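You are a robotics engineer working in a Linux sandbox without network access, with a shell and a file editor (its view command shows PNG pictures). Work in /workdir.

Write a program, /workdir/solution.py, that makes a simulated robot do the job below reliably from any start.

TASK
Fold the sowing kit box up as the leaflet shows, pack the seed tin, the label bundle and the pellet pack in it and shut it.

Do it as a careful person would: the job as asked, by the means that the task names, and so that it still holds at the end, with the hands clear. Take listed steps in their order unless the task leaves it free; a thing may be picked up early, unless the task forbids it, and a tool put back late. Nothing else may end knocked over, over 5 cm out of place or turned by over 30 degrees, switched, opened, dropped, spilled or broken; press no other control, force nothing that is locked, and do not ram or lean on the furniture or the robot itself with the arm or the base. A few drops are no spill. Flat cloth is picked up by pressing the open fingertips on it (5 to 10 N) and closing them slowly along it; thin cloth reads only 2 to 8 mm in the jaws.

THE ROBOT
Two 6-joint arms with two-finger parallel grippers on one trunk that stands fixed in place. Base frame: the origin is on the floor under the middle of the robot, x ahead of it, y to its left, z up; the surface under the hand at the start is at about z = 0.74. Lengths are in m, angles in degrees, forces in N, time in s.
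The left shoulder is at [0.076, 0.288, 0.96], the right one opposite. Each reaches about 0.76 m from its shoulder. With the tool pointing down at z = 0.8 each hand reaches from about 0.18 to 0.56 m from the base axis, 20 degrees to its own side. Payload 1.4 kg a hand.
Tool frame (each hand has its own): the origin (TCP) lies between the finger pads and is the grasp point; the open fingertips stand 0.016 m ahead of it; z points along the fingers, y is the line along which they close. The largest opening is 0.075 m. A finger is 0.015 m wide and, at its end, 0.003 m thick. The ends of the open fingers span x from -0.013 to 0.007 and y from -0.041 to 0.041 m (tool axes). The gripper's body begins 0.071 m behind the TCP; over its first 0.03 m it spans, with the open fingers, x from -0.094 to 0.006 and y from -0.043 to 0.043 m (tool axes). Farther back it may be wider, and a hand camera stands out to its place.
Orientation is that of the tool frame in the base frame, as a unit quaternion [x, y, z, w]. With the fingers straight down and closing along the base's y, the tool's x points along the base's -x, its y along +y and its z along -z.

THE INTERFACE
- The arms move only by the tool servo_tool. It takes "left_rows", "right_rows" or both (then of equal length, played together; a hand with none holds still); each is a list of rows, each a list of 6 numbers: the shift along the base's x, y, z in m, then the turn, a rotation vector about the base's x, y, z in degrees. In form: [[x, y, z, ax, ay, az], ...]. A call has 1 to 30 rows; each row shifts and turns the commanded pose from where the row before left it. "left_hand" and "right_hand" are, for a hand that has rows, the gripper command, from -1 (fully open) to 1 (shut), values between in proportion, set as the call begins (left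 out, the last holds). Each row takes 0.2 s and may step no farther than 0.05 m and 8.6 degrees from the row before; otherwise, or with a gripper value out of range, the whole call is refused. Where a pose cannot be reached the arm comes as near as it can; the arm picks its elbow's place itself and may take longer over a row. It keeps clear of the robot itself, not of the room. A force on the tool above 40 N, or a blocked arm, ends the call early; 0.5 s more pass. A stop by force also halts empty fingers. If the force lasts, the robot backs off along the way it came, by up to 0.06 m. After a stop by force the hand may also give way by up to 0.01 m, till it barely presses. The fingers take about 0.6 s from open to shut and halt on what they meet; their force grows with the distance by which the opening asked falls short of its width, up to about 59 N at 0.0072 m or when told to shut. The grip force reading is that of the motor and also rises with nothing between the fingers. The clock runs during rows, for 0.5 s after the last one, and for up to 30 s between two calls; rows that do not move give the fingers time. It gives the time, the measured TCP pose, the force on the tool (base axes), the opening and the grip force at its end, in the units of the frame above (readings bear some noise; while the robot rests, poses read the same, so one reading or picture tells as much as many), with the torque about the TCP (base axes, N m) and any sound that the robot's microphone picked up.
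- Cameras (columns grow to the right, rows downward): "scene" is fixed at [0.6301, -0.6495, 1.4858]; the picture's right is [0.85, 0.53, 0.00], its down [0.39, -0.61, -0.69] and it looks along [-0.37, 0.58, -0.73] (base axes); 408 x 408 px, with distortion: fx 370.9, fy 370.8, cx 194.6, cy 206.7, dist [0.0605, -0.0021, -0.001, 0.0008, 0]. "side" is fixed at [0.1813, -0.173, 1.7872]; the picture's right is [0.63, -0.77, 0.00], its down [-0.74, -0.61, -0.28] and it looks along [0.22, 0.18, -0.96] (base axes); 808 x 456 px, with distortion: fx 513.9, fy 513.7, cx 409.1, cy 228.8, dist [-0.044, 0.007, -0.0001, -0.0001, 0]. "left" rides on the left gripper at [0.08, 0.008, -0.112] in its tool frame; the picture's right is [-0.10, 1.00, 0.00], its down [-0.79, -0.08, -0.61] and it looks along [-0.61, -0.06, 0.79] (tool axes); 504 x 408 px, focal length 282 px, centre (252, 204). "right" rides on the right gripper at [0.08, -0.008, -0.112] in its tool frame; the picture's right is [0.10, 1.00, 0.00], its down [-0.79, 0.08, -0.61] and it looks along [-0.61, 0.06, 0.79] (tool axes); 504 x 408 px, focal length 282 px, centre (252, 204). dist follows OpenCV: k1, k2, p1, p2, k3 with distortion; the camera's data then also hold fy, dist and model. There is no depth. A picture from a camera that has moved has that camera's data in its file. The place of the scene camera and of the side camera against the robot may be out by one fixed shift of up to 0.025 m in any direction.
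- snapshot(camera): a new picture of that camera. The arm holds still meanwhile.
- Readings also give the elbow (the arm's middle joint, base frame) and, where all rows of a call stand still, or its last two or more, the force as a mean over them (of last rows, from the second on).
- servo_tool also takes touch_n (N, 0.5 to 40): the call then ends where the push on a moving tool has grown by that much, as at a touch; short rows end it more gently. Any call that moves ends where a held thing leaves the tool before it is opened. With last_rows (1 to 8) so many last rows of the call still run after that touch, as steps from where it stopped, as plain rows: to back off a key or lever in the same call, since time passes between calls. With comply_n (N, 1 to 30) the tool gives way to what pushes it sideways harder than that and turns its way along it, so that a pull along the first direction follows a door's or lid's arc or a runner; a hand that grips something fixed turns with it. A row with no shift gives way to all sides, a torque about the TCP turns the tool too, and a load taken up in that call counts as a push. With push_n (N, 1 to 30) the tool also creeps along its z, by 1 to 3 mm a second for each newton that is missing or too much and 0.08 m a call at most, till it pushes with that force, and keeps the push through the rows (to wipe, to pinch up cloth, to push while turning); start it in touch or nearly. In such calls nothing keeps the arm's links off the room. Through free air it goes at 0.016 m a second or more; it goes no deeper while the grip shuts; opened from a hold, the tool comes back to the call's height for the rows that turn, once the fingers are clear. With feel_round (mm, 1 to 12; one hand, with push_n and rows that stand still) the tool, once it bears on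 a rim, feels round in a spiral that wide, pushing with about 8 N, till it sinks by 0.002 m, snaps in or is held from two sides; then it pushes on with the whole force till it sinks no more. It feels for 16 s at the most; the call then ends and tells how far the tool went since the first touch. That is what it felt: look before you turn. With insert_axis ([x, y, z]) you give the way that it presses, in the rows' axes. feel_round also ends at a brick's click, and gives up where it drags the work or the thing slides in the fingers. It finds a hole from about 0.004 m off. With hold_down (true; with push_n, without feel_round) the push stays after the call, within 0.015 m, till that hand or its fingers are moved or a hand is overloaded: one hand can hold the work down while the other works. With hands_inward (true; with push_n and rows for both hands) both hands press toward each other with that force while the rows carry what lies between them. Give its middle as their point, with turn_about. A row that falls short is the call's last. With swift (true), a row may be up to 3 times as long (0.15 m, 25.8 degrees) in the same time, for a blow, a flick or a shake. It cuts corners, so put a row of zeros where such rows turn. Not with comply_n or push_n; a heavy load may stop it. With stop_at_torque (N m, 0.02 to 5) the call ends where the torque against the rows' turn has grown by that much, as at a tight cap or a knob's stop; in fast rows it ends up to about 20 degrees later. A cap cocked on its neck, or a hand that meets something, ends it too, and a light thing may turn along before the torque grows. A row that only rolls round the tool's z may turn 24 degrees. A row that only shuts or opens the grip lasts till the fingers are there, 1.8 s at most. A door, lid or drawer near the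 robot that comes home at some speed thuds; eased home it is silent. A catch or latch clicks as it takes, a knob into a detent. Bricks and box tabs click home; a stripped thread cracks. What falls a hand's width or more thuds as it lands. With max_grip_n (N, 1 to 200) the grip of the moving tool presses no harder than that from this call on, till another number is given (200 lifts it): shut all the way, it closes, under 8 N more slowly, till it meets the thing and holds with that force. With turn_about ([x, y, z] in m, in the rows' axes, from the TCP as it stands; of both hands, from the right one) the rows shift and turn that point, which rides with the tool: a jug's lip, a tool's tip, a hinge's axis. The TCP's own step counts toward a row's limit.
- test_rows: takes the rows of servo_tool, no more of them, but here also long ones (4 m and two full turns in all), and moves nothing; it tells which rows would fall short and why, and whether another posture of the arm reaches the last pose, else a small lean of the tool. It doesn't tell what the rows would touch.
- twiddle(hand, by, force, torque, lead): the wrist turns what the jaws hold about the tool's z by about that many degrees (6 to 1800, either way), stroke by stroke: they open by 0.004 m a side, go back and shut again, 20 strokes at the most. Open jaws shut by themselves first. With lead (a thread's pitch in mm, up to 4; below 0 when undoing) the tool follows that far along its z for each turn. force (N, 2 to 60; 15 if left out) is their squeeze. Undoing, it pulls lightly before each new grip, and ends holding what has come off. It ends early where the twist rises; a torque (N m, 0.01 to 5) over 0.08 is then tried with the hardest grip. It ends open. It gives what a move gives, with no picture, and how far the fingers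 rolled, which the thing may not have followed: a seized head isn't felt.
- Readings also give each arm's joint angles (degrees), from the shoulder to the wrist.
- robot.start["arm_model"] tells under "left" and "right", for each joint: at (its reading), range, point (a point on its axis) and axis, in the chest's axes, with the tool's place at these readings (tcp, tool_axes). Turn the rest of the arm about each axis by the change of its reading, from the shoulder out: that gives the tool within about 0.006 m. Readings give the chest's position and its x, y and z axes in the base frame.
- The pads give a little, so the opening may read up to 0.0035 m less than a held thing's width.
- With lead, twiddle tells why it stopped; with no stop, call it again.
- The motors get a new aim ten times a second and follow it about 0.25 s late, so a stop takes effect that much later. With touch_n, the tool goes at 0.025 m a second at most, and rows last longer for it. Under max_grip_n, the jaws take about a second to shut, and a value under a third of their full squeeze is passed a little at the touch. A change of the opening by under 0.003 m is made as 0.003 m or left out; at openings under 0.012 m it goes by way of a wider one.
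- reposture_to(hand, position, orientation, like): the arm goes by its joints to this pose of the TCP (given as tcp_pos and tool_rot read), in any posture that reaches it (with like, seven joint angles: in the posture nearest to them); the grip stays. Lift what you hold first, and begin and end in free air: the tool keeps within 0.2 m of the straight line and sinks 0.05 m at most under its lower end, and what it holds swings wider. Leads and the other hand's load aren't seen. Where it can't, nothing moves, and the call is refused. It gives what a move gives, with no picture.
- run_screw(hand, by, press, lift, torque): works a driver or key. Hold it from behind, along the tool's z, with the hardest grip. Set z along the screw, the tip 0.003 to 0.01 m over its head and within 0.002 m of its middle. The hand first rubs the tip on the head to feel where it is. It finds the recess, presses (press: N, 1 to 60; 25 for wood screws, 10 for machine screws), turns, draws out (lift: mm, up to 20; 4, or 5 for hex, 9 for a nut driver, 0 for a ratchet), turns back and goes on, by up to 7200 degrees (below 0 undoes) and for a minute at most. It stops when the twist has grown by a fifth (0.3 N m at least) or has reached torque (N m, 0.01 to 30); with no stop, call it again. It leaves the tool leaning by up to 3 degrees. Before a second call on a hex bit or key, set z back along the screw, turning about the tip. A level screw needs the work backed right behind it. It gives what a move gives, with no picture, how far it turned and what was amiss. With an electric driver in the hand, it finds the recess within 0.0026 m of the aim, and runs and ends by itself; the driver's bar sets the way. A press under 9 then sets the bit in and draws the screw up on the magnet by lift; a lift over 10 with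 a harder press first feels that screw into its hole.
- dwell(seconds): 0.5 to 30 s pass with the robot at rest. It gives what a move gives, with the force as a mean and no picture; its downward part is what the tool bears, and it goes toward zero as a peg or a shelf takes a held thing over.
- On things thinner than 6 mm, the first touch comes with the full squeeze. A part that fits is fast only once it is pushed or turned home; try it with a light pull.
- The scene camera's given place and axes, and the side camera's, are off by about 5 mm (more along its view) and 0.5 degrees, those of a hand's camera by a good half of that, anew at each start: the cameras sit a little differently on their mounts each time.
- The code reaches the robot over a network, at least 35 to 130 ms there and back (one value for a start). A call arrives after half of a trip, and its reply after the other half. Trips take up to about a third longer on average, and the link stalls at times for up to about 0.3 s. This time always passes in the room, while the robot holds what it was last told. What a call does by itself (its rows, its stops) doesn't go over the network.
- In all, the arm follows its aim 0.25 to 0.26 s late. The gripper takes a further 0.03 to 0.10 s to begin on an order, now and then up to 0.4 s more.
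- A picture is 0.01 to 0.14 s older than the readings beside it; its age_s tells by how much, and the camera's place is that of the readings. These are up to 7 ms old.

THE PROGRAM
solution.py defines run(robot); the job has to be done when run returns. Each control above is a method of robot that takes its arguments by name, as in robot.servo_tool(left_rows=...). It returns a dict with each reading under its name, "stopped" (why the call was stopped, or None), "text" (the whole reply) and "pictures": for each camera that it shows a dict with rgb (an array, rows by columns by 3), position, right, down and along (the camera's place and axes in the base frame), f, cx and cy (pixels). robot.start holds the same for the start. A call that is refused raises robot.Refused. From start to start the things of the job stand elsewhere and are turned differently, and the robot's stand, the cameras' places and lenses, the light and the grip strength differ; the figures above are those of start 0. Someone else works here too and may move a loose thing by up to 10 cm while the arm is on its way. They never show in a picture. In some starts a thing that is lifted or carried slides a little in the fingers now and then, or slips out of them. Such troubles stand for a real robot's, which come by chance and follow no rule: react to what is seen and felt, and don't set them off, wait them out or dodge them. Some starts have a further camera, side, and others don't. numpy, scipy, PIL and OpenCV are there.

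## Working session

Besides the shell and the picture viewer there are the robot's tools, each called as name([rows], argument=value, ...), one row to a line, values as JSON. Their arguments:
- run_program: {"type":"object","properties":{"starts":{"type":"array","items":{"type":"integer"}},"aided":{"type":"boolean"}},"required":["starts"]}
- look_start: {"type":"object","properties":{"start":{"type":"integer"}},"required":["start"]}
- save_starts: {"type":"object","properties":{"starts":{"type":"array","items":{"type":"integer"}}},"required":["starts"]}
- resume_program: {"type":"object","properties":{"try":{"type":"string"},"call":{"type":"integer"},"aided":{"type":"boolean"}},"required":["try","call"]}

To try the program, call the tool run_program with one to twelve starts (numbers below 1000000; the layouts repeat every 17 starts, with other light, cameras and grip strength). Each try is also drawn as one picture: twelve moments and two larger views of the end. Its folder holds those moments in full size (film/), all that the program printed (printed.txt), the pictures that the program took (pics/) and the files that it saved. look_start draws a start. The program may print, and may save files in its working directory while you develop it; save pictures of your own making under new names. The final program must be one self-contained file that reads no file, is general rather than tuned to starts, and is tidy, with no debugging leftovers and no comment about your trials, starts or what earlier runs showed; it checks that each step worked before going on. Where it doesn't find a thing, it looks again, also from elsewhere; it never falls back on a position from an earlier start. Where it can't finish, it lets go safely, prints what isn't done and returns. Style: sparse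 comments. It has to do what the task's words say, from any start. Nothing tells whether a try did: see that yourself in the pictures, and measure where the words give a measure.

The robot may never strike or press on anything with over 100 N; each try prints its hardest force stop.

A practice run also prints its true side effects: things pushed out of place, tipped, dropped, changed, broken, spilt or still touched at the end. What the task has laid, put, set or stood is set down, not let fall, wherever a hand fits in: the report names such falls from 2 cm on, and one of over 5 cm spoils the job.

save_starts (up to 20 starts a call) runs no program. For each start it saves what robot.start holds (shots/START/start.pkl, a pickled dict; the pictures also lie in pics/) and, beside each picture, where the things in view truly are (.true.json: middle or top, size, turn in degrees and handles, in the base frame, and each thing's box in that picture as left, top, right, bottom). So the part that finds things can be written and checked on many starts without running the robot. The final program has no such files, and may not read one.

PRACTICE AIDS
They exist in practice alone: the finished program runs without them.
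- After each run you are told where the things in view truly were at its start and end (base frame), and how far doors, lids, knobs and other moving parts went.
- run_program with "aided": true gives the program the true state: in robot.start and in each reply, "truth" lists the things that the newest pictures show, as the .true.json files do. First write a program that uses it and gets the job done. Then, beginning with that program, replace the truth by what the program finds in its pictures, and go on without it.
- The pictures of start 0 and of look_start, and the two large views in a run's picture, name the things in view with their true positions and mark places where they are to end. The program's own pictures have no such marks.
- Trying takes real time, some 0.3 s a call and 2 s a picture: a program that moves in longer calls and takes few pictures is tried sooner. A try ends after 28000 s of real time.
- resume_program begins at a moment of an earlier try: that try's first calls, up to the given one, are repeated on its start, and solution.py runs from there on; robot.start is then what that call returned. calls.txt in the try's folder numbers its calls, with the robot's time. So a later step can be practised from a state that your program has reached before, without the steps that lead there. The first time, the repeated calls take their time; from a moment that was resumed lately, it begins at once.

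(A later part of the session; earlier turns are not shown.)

```bash
cd /workdir; cat src/j_main.py src/i_look.py; sed -n 144,156p src/f_two.py; cat dev/t13.py
```

```text
    def go_home(self):
        flat = [n for n in self.box.flat() if n != 'wall top']
        spots = [s for n, s in DRAG_SPOTS if n in flat and self.on_table(vec(self.box.world(vec(*s, 0)), self.home.world(vec(*s, 0)))).min() > 0.012]
        self.shift(self.home, spots)

    def astray(self):
        return max(abs(self.box.x - self.home.x) / 0.008, abs(self.box.y - self.home.y) / 0.018, abs(wrap(self.box.yaw - self.home.yaw)) / 3.5)

    def steps(self):
        """What is still to do, in order: what it is called, the action, the creases it changes and those it may stir."""
        a, do = self.box.angles, functools.partial
        sides = [('left', -1), ('right', 1)]
        walls = ['left side', 'right side']
        rolled = a['front wall'] > 80 and a['wall top'] + a['inner wall'] > 160
        if a['back wall'] + a['lid'] > 170:
            return
        for name in SIZES:
            if name not in self.items:
                yield f'find the {name}', do(self.search, name), None, None
        for name in SIZES:
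            if not self.packed(name) and a['lid'] < 8 and self.in_the_way(self.items[name]):
                yield f'put the {name} aside', do(self.put_aside, name), [], []
        if self.astray() > (3 if self.calibrated else 1) and a['lid'] < 8:
            yield 'slide the box within reach', self.go_home, [], []
        if not self.calibrated:
            yield 'measure the blank', self.calibrate, None, None
        if not rolled:
            for name in walls:
                if a[name] < 11:
                    yield f'lift the {name}', do(self.lift_edge, name, [0, 0.03, -0.03]), [name], []
            for word, s in sides:
                name, holds = f'{word} side', [(s * x, y) for y in (0.03, -0.03, 0.06, -0.06, 0.1, -0.1) for x in (-0.01, -0.04)]
                if a[name] < 65:
                    yield f'fold the {name} up', do(self.fold_over, name, 168, [0, 0.03, -0.03], holds), family(name), []
            if a['wall top'] + a['inner wall'] < 11:
                yield 'lift the inner wall', do(self.lift_edge, 'inner wall', [0, 0.02, -0.02]), ['inner wall'], FRONT[:1]
            for end, holds in (('front', [(0, 0.06), (0, 0.1), (0, 0.15), (0, 0.2)]), ('back', [(0, -0.1), (0, -0.15)])):
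                for word, _ in sides:
                    name = f'{word} {end} ear'
                    if a[name] < 62:
                        yield f'turn the {name} in', do(self.fold_ear, name, 155, holds), [name], [f'{word} side']
            for stage in ('before', 'after'):
                for name in walls:
                    if a[name] < 84:
                        yield f'push the {name} upright', do(self.right_side, name, INSIDE + [(0, 0.15), (0, -0.1)]), [], family(name)
                if a['front wall'] < 30:
                    yield 'fold the front wall up', do(self.raise_front, INSIDE), ['front wall', 'inner wall'], walls
            yield 'roll the front wall over the ears', do(self.roll_front, INSIDE), FRONT, walls
        if not self.seated:
            yield 'click the tabs home', self.seat_front, [], FRONT
        if a['back wall'] + a['lid'] < 12:
            for word, s in sides:
                name = f'{word} lid wing'
                if a[name] < 11:
                    yield f'lift the {name}', do(self.lift_edge, name, [-s * 0.013, s * 0.012]), [name], []
            if a['lid flap'] < 11:
                yield 'lift the lid flap', do(self.lift_edge, 'lid flap', [0, 0.02, -0.02]), ['lid flap'], []
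            for word, s in sides:
                name, holds = f'{word} lid wing', [(s * x, y) for y in (0.135, 0.16, 0.11) for x in (-0.06, -0.035, 0)]
                if a[name] < 90:
                    yield f'fold the {name} in', do(self.fold_over, name, 176, [-s * 0.013, s * 0.012], holds), [name], []
            if a['lid flap'] < 45:
                yield 'fold the lid flap in', do(self.fold_over, 'lid flap', 120, [0, 0.03, -0.03], [(0, 0.14), (0, 0.16), (0, 0.11)]), ['lid flap'], []
            yield 'lift the lid', do(self.lift_lid, FLOOR), ['back wall', 'lid'], ['lid flap']
        if a['back wall'] < 22:
            yield 'fold the back wall up', do(self.raise_back, FLOOR), ['back wall', 'lid'], ['lid flap']
        for name in SIZES:
            if not self.packed(name):
                yield f'pack the {name}', do(self.pack, name), [], ['base']
        yield 'shut the lid', self.shut_lid, ['back wall', 'lid'], ['lid flap']

    def recover(self):
        """Lets go of whatever the hands hold and takes them up out of the way."""
        arms = self.arms
        arms.fleeing, self.holder = True, None
        for hand in HANDS:
            with contextlib.suppress(Trouble):
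                q = arms.joints(hand)
                p, R = fk(hand, q)
                arms.move(hand, q, step=0.02)
                if arms.reading[hand + '_grip_force'] > 4 and arms.width(hand) > 0.002:
                    arms.jaws(hand, min(arms.width(hand) + 0.012, WIDE))
                if p[2] < TABLE + 0.12:
                    back = moved(hand, q, -0.05 * R[:, 2])
                    arms.move(hand, [back, moved(hand, back, 0.05 * EZ)], step=0.015)
        for hand in HANDS:
            with contextlib.suppress(Trouble):
                self.park(hand)
        arms.fleeing = False

    def work(self):
        self.survey()
        tries = collections.Counter()
        while step := next(self.steps(), None):
            self.doing, action, changed, loose = step
            tries[self.doing] += 1
            if tries[self.doing] > 6:
                raise Trouble('six tries failed')
            say('STEP', self.doing, tries[self.doing])
            try:
                action()
            except OutOfReach as trouble:
                say('REACH', trouble)
                if self.astray() < 1:
                    self.home = self.homes()[tries[self.doing] % 5]
                self.go_home()
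                changed, loose = [], []
            except Trouble as trouble:
                say('TROUBLE', trouble)
                self.recover()
            if changed is not None:
                self.look(changed, [n for n in loose if n != 'base'])
        for hand in HANDS:
            self.park(hand)


def run(robot):
    job = Job(robot)
    try:
        job.work()
    except Trouble as trouble:
        job.recover()
        print(f'Not done: could not {job.doing} ({trouble}), nor what follows it.')

    def view(self, hand, target, azimuth, elevation, distance, heading=0, width=0):
        """Takes a picture of a place from about this direction."""
        swing, rise, share, spin = grid((0, -15, 15, -30, 30), (0, -8, 8, 16), (1, 0.9, 0.8, 0.7), range(-45, 46, 15))
        frame = leaning(azimuth + swing, 90 - elevation - rise, heading + spin)
        R = frame @ rot(EY, 21)
        q, margin = ik(hand, target - frame[..., 2] * (distance * share)[:, None] - R @ self.eyes.mounts[hand][0], R)
        cost = 0.15 * np.abs(swing) + 0.4 * np.abs(rise) + 40 * (1 - share) + 0.1 * np.abs(spin)
        keywords = dict(width=WIDE, slabs=self.box.slabs(), tip=-0.1)
        q = self.choose([(c, hand, a[None], m + 8 * (m > 6), keywords, a) for c, a, m in zip(cost, q, margin)], 'a viewpoint')
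        self.travel(hand, q, width, rest=2)
        return self.eyes.take(hand)

    def find(self, views, name):
        def allowed(place):
            return self.on_table(place) > -0.04 and self.leaflet.gap(np.r_[place, 0][None]) > 0

        return self.eyes.spot(views, name, self.box, allowed)

    def note_items(self, views):
        for name in SIZES:
            seen = self.find(views, name)
            if seen:
                self.items[name] = seen
            elif name in self.items and not self.packed(name):
                top = self.items[name].points()[16:]
                if any(sample(v.table.astype('f4'), v.project((top + top.mean(0)) / 2)).mean() > 0.8 for v in views):
                    del self.items[name]

    def survey(self):
        """Finds the blank, the errors of arms and cameras, the table, the leaflet and the things."""
        eyes, views = self.eyes, []
        for hand in HANDS:
            self.park(OTHER[hand])
            y = 0.04 + 0.2 * SIDE[hand]
            first = View(hand, self.arms.robot.start['pictures'][hand], eyes.mounts[hand], WIDE, np.zeros(2, 'f4'))
            views += [self.view(hand, vec(0.44, y, TABLE), 180, 65, 0.45, 0, WIDE), self.view(hand, vec(0.56, y, TABLE), 180, 55, 0.52, 0, WIDE)]
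            eyes.sight_fingers(views[-2:] + [first])
            views += [self.view(hand, vec(0.4, y + d, TABLE), 180, 82, 0.4, heading) for d, heading in ((0.08, 80), (-0.08, -80))]
        for view in views:
            eyes.place(view)
        self.box, score = eyes.locate(views[::4] + views[2::4], self.box, (0.16, 0.3), 180, 0.02)
        say('locate', round(score, 2))
        self.park('left')
        views.append(self.view('right', self.box.world(vec(0, 0.02, 0)), -110, 55, 0.42, 45))
        self.box = eyes.calibrate(views[:4] + views[:3:-1], self.box)
        self.table = find_table(views, self.box)
        self.leaflet = find_leaflet(views) or self.leaflet
        self.note_items(views)
        self.home = self.homes()[0]

    def homes(self):
        """Poses in which both hands get at all of the box, and no flap ends just at the table's edge."""
        yaw, y = (0, -0.04) if abs(self.box.yaw) < 90 else (180, 0.06)
        xs = np.arange(0.1, 0.45, 0.002)
        near = xs[np.argmax(self.on_table(np.c_[xs, 0 * xs + y]) > 0)]
        x = max(near + 0.15, 0.385) if near < 0.28 else max(near + 0.1, 0.385)
        return [Box(x + dx, y + dy, yaw + turn) for dx, dy, turn in ((0, 0, 0), (0, 0.03, 0), (-0.012, -0.02, 0), (0, 0, 10), (0, 0, -10))]

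    def calibrate(self):
        """Refines the errors of arms and cameras where the work is done."""
        views = []
        for hand in HANDS:
            self.park(OTHER[hand])
            middle = self.box.world(vec(0, 0.06, 0)) + 0.08 * SIDE[hand] * EY
            for azimuth, elevation, distance, heading in ((180, 70, 0.38, 0), (100, 55, 0.3, -70), (-110, 65, 0.3, 70), (150, 80, 0.27, 0)):
                views.append(self.view(hand, middle, SIDE[hand] * azimuth, elevation, distance, SIDE[hand] * heading))
        self.box, self.calibrated = self.eyes.calibrate(views, self.box), True

    def look(self, changed=(), loose=()):
        """Finds the box, these creases and the things anew."""
        self.let_go()
        self.taken = None
        names = list(changed) + list(loose) or list(PANELS)
        corners = np.vstack([self.box.corners(n) for c in names for n in family(c)])
        target = (corners.min(0) + corners.max(0)) / 2
        views = []
        for hand in sorted(HANDS, key=lambda h: self.arms.pose(h)[0][2]):
            views.append(self.view(hand, target, 125 * SIDE[hand], 52, 0.4))
        self.box = self.eyes.track(views, self.box, list(changed), list(loose))
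        self.note_items(views)

    def search(self, name):
        """Looks all over the table for a thing."""
        for hand, x, y, heading in (('right', 0.5, -0.2, 0), ('right', 0.4, -0.25, 80), ('right', 0.62, -0.15, -40), ('right', 0.35, -0.1, -80),
                                    ('left', 0.45, 0.2, 0), ('left', 0.4, 0.35, 80), ('left', 0.55, 0.05, -60)):
            self.park(OTHER[hand])
            self.note_items([self.view(hand, vec(x, y, TABLE), 180, 90 - 70 * (x - 0.2), 0.45, heading)])
            if name in self.items:
                return
        places = p + apply(R, point)
        say('   contact', fmt(np.linalg.norm(point - NOSE, axis=1)[::6] * 1e3, 0), fmt([1e3 * (r @ (c - NOSE)) @ s.frames()[name][0][:, 2] for r, c, s in zip(R, point, states)][::6], 0))
        forces = [0.8 * self.pushing(s, creases, c) for s, c in zip(states, places)]
        self.take_hold(stance)
        start = places[0] - 0.016 * states[0].frames()[name][0][:, 2]
        self.travel(hand, solve(hand, start + 0.05 * EZ, R[0], point[0]), 0)
        arms.move(hand, solve(hand, start, R[0], point[0]), step=0.015)
        self.follow(hand, places, R, point, forces)
        back = np.flatnonzero(angles > rest_after(angles[-1]) - 35)[::-4]
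        path = [solve(hand, places[k], R[k], point[k]) for k in back]
        last = back[-1]
        arms.move(hand, path + [solve(hand, places[last] + 0.05 * EZ, R[last], point[last])], step=0.02)

def trial(job,name,hand,flip,lean,spot,inset=0.009,grip=16,rate=2.6,press=19,bite=0.003,peak=27,share=0.75):
    spy=job.spy;arms=job.arms;self=job
    T=spy.box();job.box=box=T;a0=T.angles[name]
    _, crease, out, _ = PANELS[name];L=reach_of(name)
    width, span = min(L + inset + 0.009,WIDE), L * cosd(a0) + inset
    def pad(R, flip, opening, share=1.0): return vec(low_corner(R), -flip * (opening / 2 + 0.001) * (2 * share - 1), TIP)
    def line(a): return np.degrees(np.arctan2(L*sind(a)-bite,L*cosd(a)+inset))
    place = box.world(crease + spot * np.cross(out, EZ) - inset * out + CARD / 2 * EZ)
    ground=L*sind(a0)+CARD-bite<0.001
    first=-2.6 if ground else line(a0)
    axis=box.hinge(name)[1];R = box.axes @ astride(out, first, lean, flip);top=line(peak)-first
    def at(place, roll, opening, press, share=1.0):
        axes, point = rot(axis, roll) @ R, pad(R, flip, opening, share)
        return pressing(hand, place + axes @ (point - pad(R, flip, opening)), axes, point, press)
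    def anchor(): return arms.point(hand, pad(R, flip, arms.width(hand)))
    def tell():
        b=spy.box();Rm=arms.pose(hand)[1]
        return f'pin{(b.local(anchor())-crease)@out*1e3:.1f} roll{rotvec(Rm@R.T)@axis:.1f} w{arms.width(hand)*1e3:.1f} g{arms.reading[hand+"_grip_force"]:.0f} a{b.angles[name]:.1f} f{-arms.reading[hand+"_force"][2]:.0f}'
    try:
        self.park(OTHER[hand])
        self.travel(hand, at(place + 0.03 * EZ, 0, width, 0), width)
        lead = arms.settle(hand, place + 0.008 * EZ, R, pad(R, flip, width))
        arms.move(hand, at(place + lead, 0, width, 2), step=0.004)
        arms.move(hand, at(np.r_[anchor()[:2], place[2]], 0, width, press, 0.6 if ground else 1), step=0.012)
        arms.move(hand, at(anchor(), 0, span, press, share if ground else 1), 0, step=0.002, max_grip_n=16 if ground else grip)
        held = arms.jaws(hand, 0, grip, wait=2);o=tell()
        place, rolls = anchor(), np.linspace(0, top, int(top/rate)+2)
        arms.move(hand, [at(place, a, held - 0.002 * a / top, press) for a in rolls[1:]],turn=8.5)
        ok=arms.width(hand)>0.03 and spy.box().angles[name]>15;o+=' -> '+tell()
        if ok: arms.move(hand, [at(place, a, held, press) for a in (top/2,0)],turn=8.5)
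        arms.move(hand, at(anchor(), 0, width, 3), width, step=0.003, max_grip_n=200)
        arms.move(hand, [at(anchor() + h * EZ, 0, width, 0) for h in (0.006,0.03)])
    except Trouble as e: ok=False;o=str(e)[:60];job.recover()
    say('T',SHORT[name],hand[0],f'i{inset*1e3:.0f} g{grip} r{rate} p{press} b{bite*1e3:.0f}','OK  ' if ok else 'FAIL',o)
    job.box=spy.box()
    if job.astray()>2: job.go_home()
def run(robot):
    job=DevJob(robot);job.spy.verbose=False
    for name,hand,flip,lean,spot in (('right side','right',-1,-20,0.03),('left side','left',-1,-10,-0.03)):
        for grip,inset,rate in itertools.product((7,11,16,24),(0.009,0.003,0.016),(2.6,8)):
            trial(job,name,hand,flip,lean,spot,inset,grip,rate)
```

```bash
cd /workdir; cat src/b_box.py src/c_arms.py
```

```text
CARD = 0.003
CREASE = 1.75
LEAFLET_LEAN = 20.0
LEAFLET_HEIGHT = 0.28
LEAFLET_WIDTH = 0.42
SIZES = {'seed tin': (0.053, 0.053, 0.02), 'label bundle': (0.1, 0.02, 0.018), 'pellet pack': (0.07, 0.045, 0.02)}


def mirrored(half):
    return half + [(-x, y) for x, y in half[::-1]]


def blank_panels():
    """Name -> (parent, middle of the crease, outward direction, outline) of the flat blank."""
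    panels = {
        'base': (None, (0, 0), (0, 1), mirrored([(81.5, -76.6), (81.5, 76.5)])),
        'front wall': ('base', (0, -76.6), (0, -1), mirrored([(82.5, -124.7), (82.5, -76.6)])),
        'wall top': ('front wall', (0, -124.7), (0, -1), mirrored([(79.5, -131.5), (79.5, -124.7)])),
        'inner wall': ('wall top', (0, -131.5), (0, -1), mirrored([(76.5, -177.8), (79, -131.5)])),
        'back wall': ('base', (0, 76.5), (0, 1), mirrored([(81.5, 76.5), (81.5, 124.3)])),
        'lid': ('back wall', (0, 124.3), (0, 1), mirrored([(77, 124.3), (77, 267.6)])),
        'lid flap': ('lid', (0, 267.6), (0, 1), mirrored([(73, 267.6), (61, 310.1)])),
    }
    right = {
        'side': ('base', (81.5, 0), (1, 0), [(81.5, -73.3), (130.3, -73.3), (130.3, 73.3), (81.5, 73.3)]),
        'front ear': ('side', (106.8, -73.3), (0, -1),
                      [(85, -133.2), (118, -133.2), (128.5, -115), (128.5, -73.3), (85, -73.3)]),
        'back ear': ('side', (106.8, 73.3), (0, 1), [(85, 73.3), (128.5, 73.3), (128.5, 110), (118, 130), (85, 130)]),
        'lid wing': ('lid', (77, 198), (1, 0), [(77, 132), (86, 134.5), (95, 141), (104, 151), (112, 163),
                                                (117.7, 176), (117.7, 247), (77, 262.5)]),
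    }
    for word, s in (('left', -1), ('right', 1)):
        for name, (parent, crease, out, outline) in right.items():
            panels[f'{word} {name}'] = (f'{word} side' if parent == 'side' else parent, (s * crease[0], crease[1]),
                                        (s * out[0], out[1]), [(s * x, y) for x, y in outline[::s]])
    return {name: (parent, vec(*crease, CARD * 500) / 1000, vec(*out, 0), np.array(outline) / 1000)
            for name, (parent, crease, out, outline) in panels.items()}


PANELS = blank_panels()
EXTENTS = {name: (np.r_[panel[3].min(0), 0], np.r_[panel[3].max(0), CARD]) for name, panel in PANELS.items()}


def slab_gap(points, slabs, far=0.016):
    """The least distance, up to `far`, from each set of points (..., n, 3) to slabs (axes, origin, low and high corner)."""
    flat = points.reshape(-1, 3)
    least = np.full(len(flat), far)
    bounds = [(R @ (low + high) / 2 + t, np.abs(R) @ (high - low) / 2 + far) for R, t, low, high in slabs]
    near = np.flatnonzero(flat[:, 2] < max((middle[2] + half[2] for middle, half in bounds), default=0))
    x, y, z = flat[near].T.copy()
    for (R, t, low, high), (middle, half) in zip(slabs, bounds):
        i = near[(np.abs(x - middle[0]) < half[0]) & (np.abs(y - middle[1]) < half[1]) & (np.abs(z - middle[2]) < half[2])]
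        p = (flat[i] - t) @ R
        least[i] = np.minimum(least[i], np.linalg.norm(np.maximum(np.maximum(low - p, p - high), 0), axis=1))
    return least.reshape(points.shape[:-1]).min(-1)


def raised(states):
    """The slabs of all panels that are off the table in any of these states."""
    return list({np.round(slab[0], 2).tobytes() + slab[2].tobytes(): slab for s in states for slab in s.slabs(s.flat())}.values())


class Box:
    """Where the box stands and how far each crease is folded."""

    def __init__(self, x, y, yaw, angles=None):
        self.x, self.y, self.yaw = x, y, yaw
        self.angles = dict.fromkeys(PANELS, 0.0) if angles is None else dict(angles)
        self.placed = {}

    def but(self, **angles):
        return Box(self.x, self.y, self.yaw, {**self.angles, **{k.replace('_', ' '): v for k, v in angles.items()}})

    def bent(self, angles):
        return Box(self.x, self.y, self.yaw, {**self.angles, **angles})

    @property
    def axes(self):
        return rot(EZ, self.yaw)

    def world(self, p):
        return np.asarray(p, float) @ self.axes.T + (self.x, self.y, TABLE)

    def local(self, p):
        return (np.asarray(p, float) - (self.x, self.y, TABLE)) @ self.axes

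    def frames(self):
        """Name -> (R, t) that take points of the flat blank to where that panel has them."""
        frames = self.placed
        for name, (parent, crease, out, _) in PANELS.items():
            if name in frames:
                break
            if parent is None:
                frames[name] = self.axes, vec(self.x, self.y, TABLE)
            else:
                R, t = frames[parent]
                fold = rot((out[1], -out[0], 0), self.angles[name])
                frames[name] = R @ fold, t + R @ (crease - fold @ crease)
        return frames

    def slabs(self, skip=()):
        return [(R, t, *EXTENTS[name]) for name, (R, t) in self.frames().items() if name not in skip]

    def flat(self):
        """The panels that lie on the table."""
        return [n for n, (R, t) in self.frames().items() if R[2, 2] > 0.97 and (R @ PANELS[n][1] + t)[2] < TABLE + 0.01]

    def corners(self, name):
        R, t = self.frames()[name]
        outline = PANELS[name][3]
        return np.vstack([np.c_[outline, np.full(len(outline), z)] for z in (0, CARD)]) @ R.T + t

    def hinge(self, name):
        """A point on a crease and the axis about which it folds."""
        _, crease, out, _ = PANELS[name]
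        R, t = self.frames()[name]
        return R @ crease + t, R @ np.cross(out, EZ)

    def spring(self, name, angle):
        """The moment that holds a crease at an angle, from where it rests now."""
        _, crease, out, outline = PANELS[name]
        edge = outline[np.abs((outline - crease[:2]) @ out[:2]) < 0.001]
        strain = min(angle - self.angles[name], 17.5 + 0.3 * max(angle, 25))
        return CREASE * np.ptp(edge, axis=0).max() * np.radians(strain + 6)


def rest_after(angle):
    return float(np.clip(0.62 * (angle - 18), 0, 95))


def reach_of(name):
    _, crease, out, outline = PANELS[name]
    return ((outline - crease[:2]) @ out[:2]).max()


class Item:
    """One of the things to pack, lying flat."""

    def __init__(self, name, place, yaw):
        self.name, self.place, self.yaw = name, np.asarray(place, float), yaw
        self.size, self.round = vec(*SIZES[name]), name == 'seed tin'

    def slab(self):
        half = self.size * (0.5, 0.5, 0)
        return rot(EZ, self.yaw), self.place, -half, self.size - half

    def outline(self, length=1.0):
        """Points round its foot and its top, in its own frame."""
        angles = np.arange(0, 360, 22.5)
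        ring = np.c_[cosd(angles), sind(angles)]
        ring = ring if self.round else np.clip(2 * ring, -1, 1) * (length, 1)
        return np.vstack([np.c_[ring / 2, 0 * angles + z] for z in (0, 1)]) * self.size

    def points(self, length=1.0):
        return self.outline(length) @ rot(EZ, self.yaw).T + self.place


class Leaflet:
    """The leaflet's stand, as a board that leans back from the line between its two front feet."""

    def __init__(self, right, left):
        self.middle, self.half = (right + left) / 2, np.linalg.norm(left - right) / 2
        along = unit(left - right)
        self.axes = np.c_[np.cross(along, EZ), along, EZ]

    def gap(self, spheres):
        x, y, z = np.moveaxis((spheres[..., :3] - self.middle) @ self.axes, -1, 0)
        out = np.stack([z * sind(LEAFLET_LEAN) - x * cosd(LEAFLET_LEAN), np.abs(y) - self.half, z - LEAFLET_HEIGHT], -1)
        return (np.linalg.norm(np.maximum(out, 0), axis=-1) + np.minimum(out.max(-1), 0) - spheres[..., 3]).min(-1)


class Trouble(Exception):
    pass


class OutOfReach(Trouble):
    pass


class Arms:
    """Both arms, moved along paths of joint readings."""

    def __init__(self, robot):
        self.robot = robot
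        self.reading = robot.start
        MEASURED.update(NOMINAL)
        self.aim = {h: self.read(h) for h in HANDS}
        self.adrift = dict.fromkeys(HANDS, 0)
        self.fleeing = False

    def read(self, hand):
        return vec(*self.reading[hand + '_tcp_pos']), Rot.from_quat(self.reading[hand + '_tool_rot']).as_matrix()

    def width(self, hand):
        return self.reading[hand + '_width']

    def joints(self, hand):
        return ik(hand, *self.read(hand), NOMINAL)[0]

    def aimed(self, hand):
        return ik(hand, *self.aim[hand], NOMINAL)[0]

    def pose(self, hand):
        return fk(hand, self.joints(hand))

    def point(self, hand, point):
        p, R = self.pose(hand)
        return p + R @ point

    def spheres(self, hand):
        return arm_spheres(hand, self.joints(hand), self.width(hand))

    def force(self, hand, point):
        """The force that the hand puts on what it touches, from how far the joints give."""
        q = self.joints(hand)
        weight = 1 / vec(0.5, 0.5, 0.5, 0.07, 0.07, 0.07)
        torque = STIFFNESS * np.radians(self.aimed(hand) - q)
        return np.linalg.lstsq(jacobian(hand, q, point) * weight[:, None], weight * torque, rcond=None)[0]

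    def run(self, paths, widths=None, step=0.03, turn=6.0, carry=False, **options):
        """Plays the paths together. Card that slips from between the fingers is no reason to stop."""
        at = dict(self.aim)
        rows, knots = {h: [] for h in paths}, []
        for i in range(max(len(path) for path in paths.values())):
            moves = {}
            for h, path in paths.items():
                p, R = fk(h, path[min(i, len(path) - 1)], NOMINAL)
                moves[h] = np.r_[p - at[h][0], rotvec(R @ at[h][1].T)]
                at[h] = p, R
            size = max(max(np.linalg.norm(m[:3]) / step, np.linalg.norm(m[3:]) / turn) for m in moves.values())
            n = max(int(np.ceil(size - 1e-6)), 1)
            knots += [i] * n
            for h, m in moves.items():
                rows[h] += [(m / n).tolist()] * n
        grips = {h + '_hand': float(np.clip(1 - 2 * w / WIDE, -1, 1)) for h, w in (widths or {}).items()}
        for first in range(0, len(knots), 30):
            self.reading = self.robot.servo_tool(**{h + '_rows': r[first:first + 30] for h, r in rows.items()}, **grips, **options)
            stop = self.reading['stopped']
            if stop:
                done = knots[first + int((re.findall(r'row (\d+)', stop) or [1])[0]) - 1]
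                rest = {h: paths[h][min(done, len(paths[h]) - 1):] if h in paths else [self.aimed(h)] for h in HANDS}
                self.aim, self.adrift = {h: self.read(h) for h in HANDS}, dict.fromkeys(HANDS, 0)
                if carry or 'left the tool' not in stop:
                    raise Trouble(stop)
                return self.run(rest, widths, step, turn, **options)
            for h in paths:
                short = ''.join(str(v) for k, v in self.reading.items() if k.startswith(h + ' hand out'))
                self.adrift[h] += sum(float(m) + float(d) / 500 for m, d in re.findall(r'by ([\d.]+) m and ([\d.]+) deg', short))
        self.aim = at
        if max(self.adrift[h] for h in paths) > 0.015 and not self.fleeing:
            raise Trouble('an arm fell short of its way')

    def rehome(self, hand, q):
        """Goes to a posture by an absolute order, after which the aim is known exactly again."""
        p, R = fk(hand, q, NOMINAL)
        self.reading = self.robot.reposture_to(hand=hand, position=p.tolist(), orientation=Rot.from_matrix(R).as_quat().tolist())
        self.aim[hand], self.adrift[hand] = self.read(hand) if self.reading['stopped'] else (p, R), 0

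    def move(self, hand, path, width=None, **options):
        self.run({hand: np.atleast_2d(path)}, None if width is None else {hand: width}, **options)

    def jaws(self, hand, width, force=200, wait=4):
        """Opens or shuts the jaws where the hand is and waits till they rest."""
        self.move(hand, [self.aimed(hand)] * wait, width, max_grip_n=force)
        for _ in range(5):
            before = self.width(hand)
            self.move(hand, [self.aimed(hand)])
            if abs(self.width(hand) - before) < 0.0007:
                break
        return self.width(hand)

    def settle(self, hand, where, R, point, tolerance=0.0012, lead=0, **options):
        """Brings a point of the tool to a place in free air and returns the aim's lead."""
        for _ in range(5):
            self.move(hand, solve(hand, where + lead, R, point), step=0.015, **options)
            error = where - self.point(hand, point)
            if np.linalg.norm(error * (1, 1, 0.4)) < tolerance:
                break
            lead = lead + 0.6 * error
        return lead


def solve(hand, where, R, point, force=None):
    """Joint angles that put a point of the tool somewhere, and press there with a force."""
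    q = ik(hand, where - apply(R, point), R)[0]
    return q if force is None else q + np.degrees(apply(jacobian(hand, q, point), force) / STIFFNESS)


def most_press(hand, q, point):
    """The hardest push down that keeps the aim near enough to the tool for the arm not to count as blocked."""
    J = jacobian(hand, q, point)
    return 0.085 / np.linalg.norm((J * (J[..., 2] / STIFFNESS)[..., None]).sum(-2), axis=-1)


def pressing(hand, where, R, point, press, push=0):
    press = np.minimum(press, most_press(hand, solve(hand, where, R, point), point))
    return solve(hand, where, R, point, push - press[..., None] * EZ)
```

```bash
cd /workdir; grep -h "^T " runs/062_start0/out.txt | grep -E "g24|g16" | cut -c1-150; cat ss; cat o; cat oe; cat src/g_lid.py
```

```text
T RS r i9 g16 r2.6 p19 b3 OK   pin-11.7 roll-0.4 w59.6 g11 a11.8 f-20 -> pin-2.2 roll13.3 w48.8 g0 a15.2 f-13
T RS r i9 g16 r8 p19 b3 OK   pin-11.1 roll-0.3 w59.9 g12 a8.8 f-20 -> pin-2.1 roll16.0 w48.1 g2 a22.3 f-16
T RS r i3 g16 r2.6 p19 b3 OK   pin-4.3 roll-0.5 w52.9 g10 a9.2 f-21 -> pin2.6 roll17.5 w44.0 g12 a25.5 f-16
T RS r i3 g16 r8 p19 b3 FAIL pin-4.8 roll-0.4 w53.6 g11 a8.5 f-19 -> pin-0.2 roll16.8 w27.8 g0 a10.3 f-13
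T RS r i16 g16 r2.6 p19 b3 FAIL pin-16.5 roll-0.1 w65.1 g13 a11.1 f-20 -> pin1.8 roll12.7 w34.8 g0 a10.8 f-15
T RS r i16 g16 r8 p19 b3 FAIL stopped in row 3 (right hand): the force on the tool passed 
T RS r i9 g24 r2.6 p19 b3 OK   pin5.5 roll1.8 w41.1 g19 a11.8 f-19 -> pin4.5 roll14.5 w41.1 g19 a24.6 f-19
T RS r i9 g24 r8 p19 b3 OK   pin6.7 roll1.9 w40.3 g20 a10.8 f-20 -> pin5.5 roll15.9 w39.6 g20 a25.1 f-17
T RS r i3 g24 r2.6 p19 b3 OK   pin7.1 roll1.8 w40.0 g20 a10.5 f-20 -> pin5.5 roll18.0 w40.0 g23 a26.6 f-20
T RS r i3 g24 r8 p19 b3 OK   pin6.6 roll1.4 w41.1 g20 a10.6 f-20 -> pin5.6 roll18.1 w40.3 g20 a27.4 f-19
T RS r i16 g24 r2.6 p19 b3 OK   pin5.9 roll2.1 w41.1 g19 a11.5 f-19 -> pin4.5 roll13.9 w41.1 g19 a23.2 f-19
T RS r i16 g24 r8 p19 b3 OK   pin6.2 roll2.1 w41.4 g21 a11.7 f-20 -> pin4.9 roll13.8 w41.4 g20 a23.3 f-19
T LS l i9 g16 r2.6 p19 b3 OK   pin-5.0 roll-0.3 w54.0 g13 a11.9 f-22 -> pin-5.6 roll11.7 w52.2 g10 a26.0 f-22
T LS l i9 g16 r8 p19 b3 OK   pin-4.2 roll-0.2 w52.5 g11 a12.2 f-22 -> pin-4.8 roll11.8 w51.1 g10 a26.0 f-20
T LS l i3 g16 r2.6 p19 b3 OK   pin2.0 roll-0.1 w47.0 g11 a11.9 f-21 -> pin1.6 roll13.8 w44.8 g15 a26.0 f-21
T LS l i3 g16 r8 p19 b3 OK   pin2.2 roll-0.2 w47.7 g12 a8.3 f-22 -> pin1.7 roll17.4 w44.8 g13 a25.9 f-21
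T LS l i16 g16 r2.6 p19 b3 OK   pin-10.9 roll-0.0 w60.7 g12 a8.2 f-21 -> pin-9.1 roll13.8 w55.9 g10 a25.3 f-21
T LS l i16 g16 r8 p19 b3 OK   pin-9.9 roll-0.2 w59.9 g12 a9.5 f-20 -> pin-11.6 roll12.2 w58.1 g10 a25.6 f-21
T LS l i9 g24 r2.6 p19 b3 OK   pin4.1 roll0.9 w44.0 g20 a11.0 f-21 -> pin1.8 roll13.3 w44.0 g20 a23.5 f-21
T LS l i9 g24 r8 p19 b3 OK   pin4.7 roll0.5 w44.0 g21 a9.4 f-21 -> pin3.0 roll15.0 w44.0 g21 a24.1 f-20
T LS l i3 g24 r2.6 p19 b3 OK   pin5.8 roll0.3 w42.5 g23 a9.2 f-22 -> pin3.4 roll17.4 w42.2 g20 a26.3 f-20
T LS l i3 g24 r8 p19 b3 OK   pin5.5 roll0.4 w43.3 g21 a8.9 f-21 -> pin3.2 roll17.2 w42.9 g21 a25.6 f-21
T LS l i16 g24 r2.6 p19 b3 OK   pin4.6 roll1.6 w43.7 g22 a10.1 f-21 -> pin3.0 roll14.0 w43.3 g22 a22.6 f-21
T LS l i16 g24 r8 p19 b3 OK   pin4.5 roll1.4 w44.0 g22 a10.2 f-21 -> pin2.2 roll13.9 w44.0 g22 a22.7 f-20
#!/bin/bash
# short logs of the given runs
for r in "$@"; do for d in /workdir/runs/$r*; do echo "=== $(basename $d)"; grep -E '^[^# ]|^  [a-z]|stopped|CRASH|Error|File' $d/out.txt | cut -c1-${W:-190}; done; done
#!/bin/bash
cat $(ls -d /workdir/runs/* | tail -1)/out.txt
#!/bin/bash
# log (latest, or of run $1) with the err lines joined to their calls
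cat $(ls -d /workdir/runs/$1* | tail -1)/out.txt | python3 -c "
import sys,re
out=[]
for l in sys.stdin:
    l=l.rstrip()
    if l.startswith('      err') and out: out[-1]+=' |'+re.sub(r'slid \[-?0 -?0 0\] ','',l[5:]).replace('-0.0','0').replace('.0 ',' ')
    else: out.append(l)
print('\n'.join(re.sub(r'-0\b(?!\.)','0',l)[:230] for l in out))"

    def drags(self, hand, spots, states):
        """Ways to lead a fingertip along with a spot of the card while the box moves through these states."""
        R, corner = UPRIGHT, LOWEST
        found = []
        for spot in spots:
            keep, room, joints = np.arange(len(R)), np.full(len(R), 20.0), np.zeros((len(R), len(states), 6))
            places = vec(*[box.world(vec(*spot, CARD)) for box in states])
            places += SLIP * (places - places.mean(0))
            for k, box in enumerate(states):
                axes = rot(EZ, box.yaw - states[0].yaw) @ R[keep]
                joints[keep, k], margin = ik(hand, places[k] - apply(axes, corner[keep]), axes)
                keep, margin = keep[margin > 6], margin[margin > 6]
                room[keep] = np.minimum.reduce([room[keep], margin - 3, self.rooms(hand, joints[keep, k], 0, raised([box]))])
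                keep = keep[room[keep] > 2]
            found += [(worth(room[i]) - 8 * (1 + R[i, 2, 2]), joints[i], places, R[i], corner[i]) for i in keep]
        return sorted(found, key=lambda f: -f[0])[:150]

    def shift(self, goal, spots, press=8):
        """Slides the box toward a pose under a fingertip of each hand. The fingertips slip a little on the way."""
        arms, box = self.arms, self.box
        way = vec(goal.x - box.x, goal.y - box.y, wrap(goal.yaw - box.yaw))
        way /= np.ceil((np.linalg.norm(way[:2]) + 0.002 * abs(way[2])) / 0.13 + 1e-6)
        states = [Box(*(vec(box.x, box.y, box.yaw) + t * way), box.angles) for t in np.linspace(0, 1, 4)]
        left, right = found = [self.drags(h, spots, states) for h in HANDS]
        if not left or not right:
            raise OutOfReach('no way to slide the box')
        spheres = [arm_spheres(h, vec(*[f[1] for f in fs]), 0) for h, fs in zip(HANDS, found)]
        gaps = np.min([sphere_gap(spheres[0][:, k], spheres[1][:, k]) for k in range(4)], axis=0)
        span = cdist([f[2][0] for f in left], [f[2][0] for f in right])
        score = worth(500 * gaps - 8) + vec(*[f[0] for f in left])[:, None] + [f[0] for f in right] + 60 * np.minimum(span, 0.2)
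        score[span < 0.09] = -np.inf
        if score.max() == -np.inf:
            raise OutOfReach('no way to slide the box')
        chosen = {h: fs[i][2:] for h, fs, i in zip(HANDS, found, np.unravel_index(np.argmax(score), score.shape))}
        say('shift', round(score.max(), 1), fmt(way * (1e3, 1e3, 1), 0), *[f'{h} {fmt(box.local(c[0][0]) * 1e3, 0)} {fmt(-c[1][:, 2], 2)}' for h, c in chosen.items()])
        for hand in HANDS:
            self.park(hand)
        turns, paths, ends = rot(EZ, np.linspace(0, way[2], 4)), {}, {}
        for hand, (places, R, corner) in chosen.items():
            self.hold(hand, places[0], R, corner, press)
            places = places + (self.held_at - places[0]) * (1, 1, 0)
            heading = unit(np.gradient(places, axis=0) + 1e-9)
            paths[hand] = solve(hand, places, turns @ R, corner, press * (0.35 * heading - EZ))
            ends[hand] = places[-1] + 0.002 * heading[-1]
        arms.run(paths, step=0.013)
        for _ in range(3):
            short = {h: (ends[h] - arms.point(h, corner)) * (1, 1, 0) for h, (_, _, corner) in chosen.items()}
            if max(map(np.linalg.norm, short.values())) < 0.004:
                break
            arms.run({h: [moved(h, arms.aimed(h), short[h])] for h in HANDS})
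        self.box, self.holder = states[-1], None
        places = {h: np.r_[arms.point(h, corner)[:2], TABLE + CARD] for h, (_, _, corner) in chosen.items()}
        arms.run({h: [solve(h, places[h] + z * EZ, turns[-1] @ R, corner) for z in (0, 0.02, 0.07)] for h, (_, R, corner) in chosen.items()}, step=0.02)

    def nose_works(self, outward, places, forces, states, skip, tilts, hands=HANDS):
        """The ways to lead shut fingers along places with the hand leant outward."""
        swing, tilt, spin = grid((-30, -15, 0, 15, 30), tilts, range(0, 360, 30))
        R, works = self.box.axes @ leaning(outward + swing, tilt, spin), []
        for hand in hands:
            q, margin = ik(hand, places[:, None] - R @ NOSE, R)
            for i in np.flatnonzero(margin.min(0) > 4):
                aims = solve(hand, places, R[i], NOSE, forces)
                room = min(min(self.rooms(hand, a, 0, s.slabs(skip)) for a, s in zip(q[:, i], states)), margin[:, i].min(), joint_room(aims).min() + 4, 20)
                cost = 0.1 * abs(swing[i]) + 0.3 * abs(tilt[i] - tilts[0]) + 5 * max(-R[i, 2, 0], 0)
                works.append((room, cost, hand, q[:, i], aims, 0, (hand, R[i], q[:, i])))
        return works

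    def on_panel(self, states, name, ys):
        return vec(*[s.frames()[name][0] @ (0, y, 0) + s.frames()[name][1] for s, y in zip(states, ys)])

    def push_lid(self, states, places, forces, holds):
        path = [a[::10] for a in (places, forces, states)]
        works = self.nose_works(90, *path, ['back wall', 'lid', 'lid flap'], (58, 50, 66))
        (hand, R, q), stance, score = self.pair(works, holds, path[2], 12, forces[-1], 'the lid')
        say('lid', round(score, 1), hand, fmt(-R[:, 2] @ self.box.axes, 2), fmt(R[:, 0] @ self.box.axes, 2), 'hold', stance[0], fmt(self.box.local(stance[1]) * 1e3), fmt(-stance[2][:, 2] @ self.box.axes, 2))
        self.take_hold(stance)
        behind = self.box.axes[:, 1]
        clear = max(behind @ (self.on_panel(states[:1], 'lid flap', [0.31])[0] - places[0]), 0) + 0.008
        self.travel(hand, solve(hand, places[0] + clear * behind + 0.04 * EZ, R, NOSE), 0)
        self.arms.move(hand, solve(hand, places[0] + clear * behind, R, NOSE), step=0.02)
        self.arms.settle(hand, places[0] + 0.01 * behind, R, NOSE, 0.003)
        axes, points = np.tile(R, (len(places), 1, 1)), np.tile(NOSE, (len(places), 1))
        self.follow(hand, places[:61], axes, points, forces, limit=10, stride=0.025)
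        at = self.follow(hand, places[60:], axes, points, forces[60:], limit=11, stride=0.009)
        return hand, R, at

    def lift_lid(self, holds):
        """Carries the lid up by its flap, so that it stays off the table."""
        arms, angles = self.arms, self.box.angles
        total = np.linspace(angles['back wall'] + angles['lid'], 63, 61)
        states = [self.box.but(back_wall=0.53 * a, lid=0.47 * a) for a in total]
        places = self.on_panel(states, 'lid flap', 0 * total + 0.286)
        rolls, widths = np.minimum(angles['lid flap'] - 88 + total, 18), 0 * total + 0.003
        points, forces = np.tile(TIP * EZ, (61, 1)), np.c_[0 * total, -sind(total), cosd(total)] @ self.box.axes.T
        path = [a[::10] for a in (states, places, rolls, points, widths + 0.02, forces)]
        (hand, flip, lean, q), stance, score = self.pair(self.astride_works(EY, *path, ['lid', 'lid flap']), holds, path[0], 10, forces[30], 'the lid')
        say('lid', round(score, 1), hand, flip, lean, 'hold', stance[0], fmt(self.box.local(stance[1]) * 1e3), fmt(-stance[2][:, 2] @ self.box.axes, 2))
        self.take_hold(stance)
        R, point = self.astride_tool(EY, rolls, points, flip, lean)
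        self.travel(hand, solve(hand, places[0] - 0.07 * R[0][:, 2], R[0], point[0]), 0.03)
        arms.settle(hand, places[0], R[0], point[0], 0.003)
        say('jaws', arms.jaws(hand, 0, 14))
        at = self.follow(hand, places, R, point, forces, limit=9, stride=0.03)
        back = np.arange(at, min(at - 1, 13), -6)
        self.bear(hand, [solve(hand, places[k], R[k], point[k]) for k in back], np.zeros(3), step=0.025)
        arms.jaws(hand, 0.04)
        k = back[-1]
        arms.move(hand, solve(hand, places[k] - 0.07 * R[k][:, 2], R[k], point[k]))
        self.box = self.box.but(back_wall=7, lid=14)

    def raise_back(self, holds):
        """Gets under the lid, goes down it to its crease and pushes the back wall up against the ears."""
        angles, t = self.box.angles, np.linspace(0, 3, 91)
        wall = np.interp(t, (0, 1, 1.5, 2, 3), (angles['back wall'], 26, 10, 6, 93))
        lid = np.interp(t, (0, 1, 1.5, 2, 2.4), (angles['lid'], 44, 60, 57, 29))
        states = [self.box.but(back_wall=a, lid=b) for a, b in zip(wall, lid)]
        places = self.on_panel(states, 'lid', np.interp(t, (1, 2), (0.25, 0.1275))) - np.interp(t, (0, 0.5), (0.012, 0))[:, None] * EZ
        places[60:] = self.on_panel(states[60:], 'back wall', np.interp(wall[60:], (6, 40, 70), (0.127, 0.124, 0.117)))
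        places[:, 2] = np.maximum(places[:, 2], TABLE + 0.005)
        forces = vec(*[0.8 * self.pushing(s, ['back wall' if k >= 60 else 'lid'], p) for k, (s, p) in enumerate(zip(states, places))])
        forces[45:60] = np.linspace(forces[45], forces[60], 15)
        forces[57:72] -= 2.5 * self.box.axes[:, 1]
        hand, R, at = self.push_lid(states, places, forces, holds)
        back = vec(*[self.box.world((0, y, z)) for y, z in ((0.1, 0.04), (0.14, 0.035), (0.19, 0.06), (0.22, 0.1))])
        self.bear(hand, solve(hand, back, R, NOSE), np.zeros(3), step=0.025)
        self.box = self.box.but(back_wall=34, lid=24)

    def shut_lid(self):
        """One hand's open fingers hold the back wall up and the lid half down; the other tucks the flap in."""
        arms, box = self.arms, self.box
        angles, behind, width = box.angles, box.axes[:, 1], 0.048
        t = np.linspace(0, 1, 41)
        wall, lid = np.interp(t, (0, 0.8), (angles['back wall'], 91)), np.interp(t, (0, 0.8, 1), (angles['lid'], max(angles['lid'], 46), 60))
        rising = [box.but(back_wall=a, lid=b) for a, b in zip(wall, lid)]
        places, rolls = self.on_panel(rising, 'lid', 0 * t + 0.164), np.interp(lid, (46, 62), (-57, -44))
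        forces = np.interp(t, (0, 0.8), (1, 4.5))[:, None] * -behind - np.interp(t, (0.4, 1), (0, 2))[:, None] * EZ
        tucking = [box.but(back_wall=87, lid=a, lid_flap=b) for a, b in zip(64 + 6 * t, np.interp(t, (0, 1), (angles['lid flap'], 106)))]
        spots = self.on_panel(tucking, 'lid flap', 0 * t + 0.293) - 0.002 * vec(*[s.frames()['lid flap'][0][:, 2] for s in tucking])
        pushes = vec(*[0.8 * self.pushing(s, ['lid flap'], p) for s, p in zip(tucking, spots)])
        stop = box.world(vec(0, -0.08, 0.036))
        upper, lower = np.tile((0, -width / 2 - 0.0015, TIP), (41, 1)), vec(0, width / 2 + 0.0015, TIP)
        backs = self.astride_works(EY, *[a[::10] for a in (rising, places, rolls, upper, 0 * t + width, 2 * forces)], list(PANELS))
        fronts = self.nose_works(270, np.r_[[stop], spots[::10]], np.r_[[6 * behind], pushes[::10]], rising[:1] + tucking[::10], list(PANELS), (52, 45, 58))
        options = [(worth(a[0]) + worth(b[0]) - a[1] - b[1], a[6], b[6]) for a in backs for b in fronts if a[2] != b[2] and min(a[0], b[0]) > 0]
        if not options:
            raise OutOfReach('no way to reach the lid with both hands')
        score, (hand, flip, lean, _), (other, axes, _) = max(options, key=lambda o: o[0])
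        say('shut', round(score, 1), hand, flip, lean, other, fmt(-axes[:, 2] @ box.axes, 2), fmt(axes[:, 0] @ box.axes, 2))
        R, point = self.astride_tool(EY, rolls, upper, flip, lean)
        self.park(hand)
        self.travel(other, solve(other, stop - 0.03 * behind + 0.04 * EZ, axes, NOSE), 0)
        lead = arms.settle(other, stop - 0.006 * behind, axes, NOSE, 0.002)
        self.holder, self.held_at = (other, stop + lead, axes, NOSE, 0), stop
        self.travel(hand, solve(hand, places[0] + 0.08 * behind + 0.04 * EZ, R[0], point[0]), width)
        arms.move(hand, solve(hand, places[0] + 0.05 * behind, R[0], point[0]), step=0.02)
        arms.settle(hand, places[0] + 0.012 * behind, R[0], point[0], 0.002)
        self.follow(hand, places, R, point, forces, limit=11, stride=0.012, share=1.0)
        tool, tip = self.astride_tool(EY, rolls[-1], lower, flip, lean)
        place, shift = arms.point(hand, tip), self.slid()
        self.bear(hand, [solve(hand, place, tool, tip, -3 * EZ)], np.zeros(3))
        start = spots[0] + 0.012 * EZ - 0.008 * behind
        arms.move(other, [solve(other, p + shift, axes, NOSE) for p in (stop - 0.04 * behind, start - 0.04 * behind)], step=0.02)
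        self.holder, self.held_at = (hand, place, tool, tip, 3), place - shift
        arms.settle(other, start + self.slid(), axes, NOSE, 0.003)
        self.follow(other, spots, np.tile(axes, (41, 1, 1)), np.tile(NOSE, (41, 1)), pushes, limit=16, stride=0.009, share=1.0)
        here = arms.point(other, NOSE)
        lead = arms.aimed(other) - solve(other, here, axes, NOSE)

        def closing(roll, force):
            (tool, low), (_, high) = (self.astride_tool(EY, roll, p, flip, lean) for p in (lower, upper[0]))
            return solve(hand, place + tool @ (high - low), tool, high, force)

        for roll, press, sink in ((-38, 6, 0.007), (-32, 8, 0.014), (-27, 9, 0.021)):
            arms.run({hand: [closing(roll, -press * EZ - 4 * behind)], other: [solve(other, here - sink * EZ, axes, NOSE) + lead]}, step=0.008)
        here = arms.point(other, NOSE)
        top = box.world(vec(0, -0.05, 0.053)) + self.slid()
        arms.run({hand: [closing(-25, -9 * EZ - behind)], other: [solve(other, here + d, axes, NOSE) for d in (0 * EZ, -0.015 * behind + 0.003 * EZ, -0.02 * behind + 0.05 * EZ)]}, step=0.015)
        arms.move(other, solve(other, top + 0.05 * EZ, axes, NOSE), step=0.015)
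        for press in (1, 4, 8):
            arms.move(other, solve(other, top, axes, NOSE, -press * EZ), step=0.012)
        self.holder = None
        tool, tip = self.astride_tool(EY, -20, lower, flip, lean)
        arms.move(hand, [solve(hand, place + d, tool, tip) for d in (0 * EZ, 0.01 * behind + 0.01 * EZ, 0.02 * behind + 0.08 * EZ)])
        arms.move(other, [solve(other, top + z * EZ, axes, NOSE) for z in (0, 0.02, 0.08)], step=0.012)
        self.box = box.but(back_wall=88, lid=94, lid_flap=86, left_lid_wing=92, right_lid_wing=92)
```

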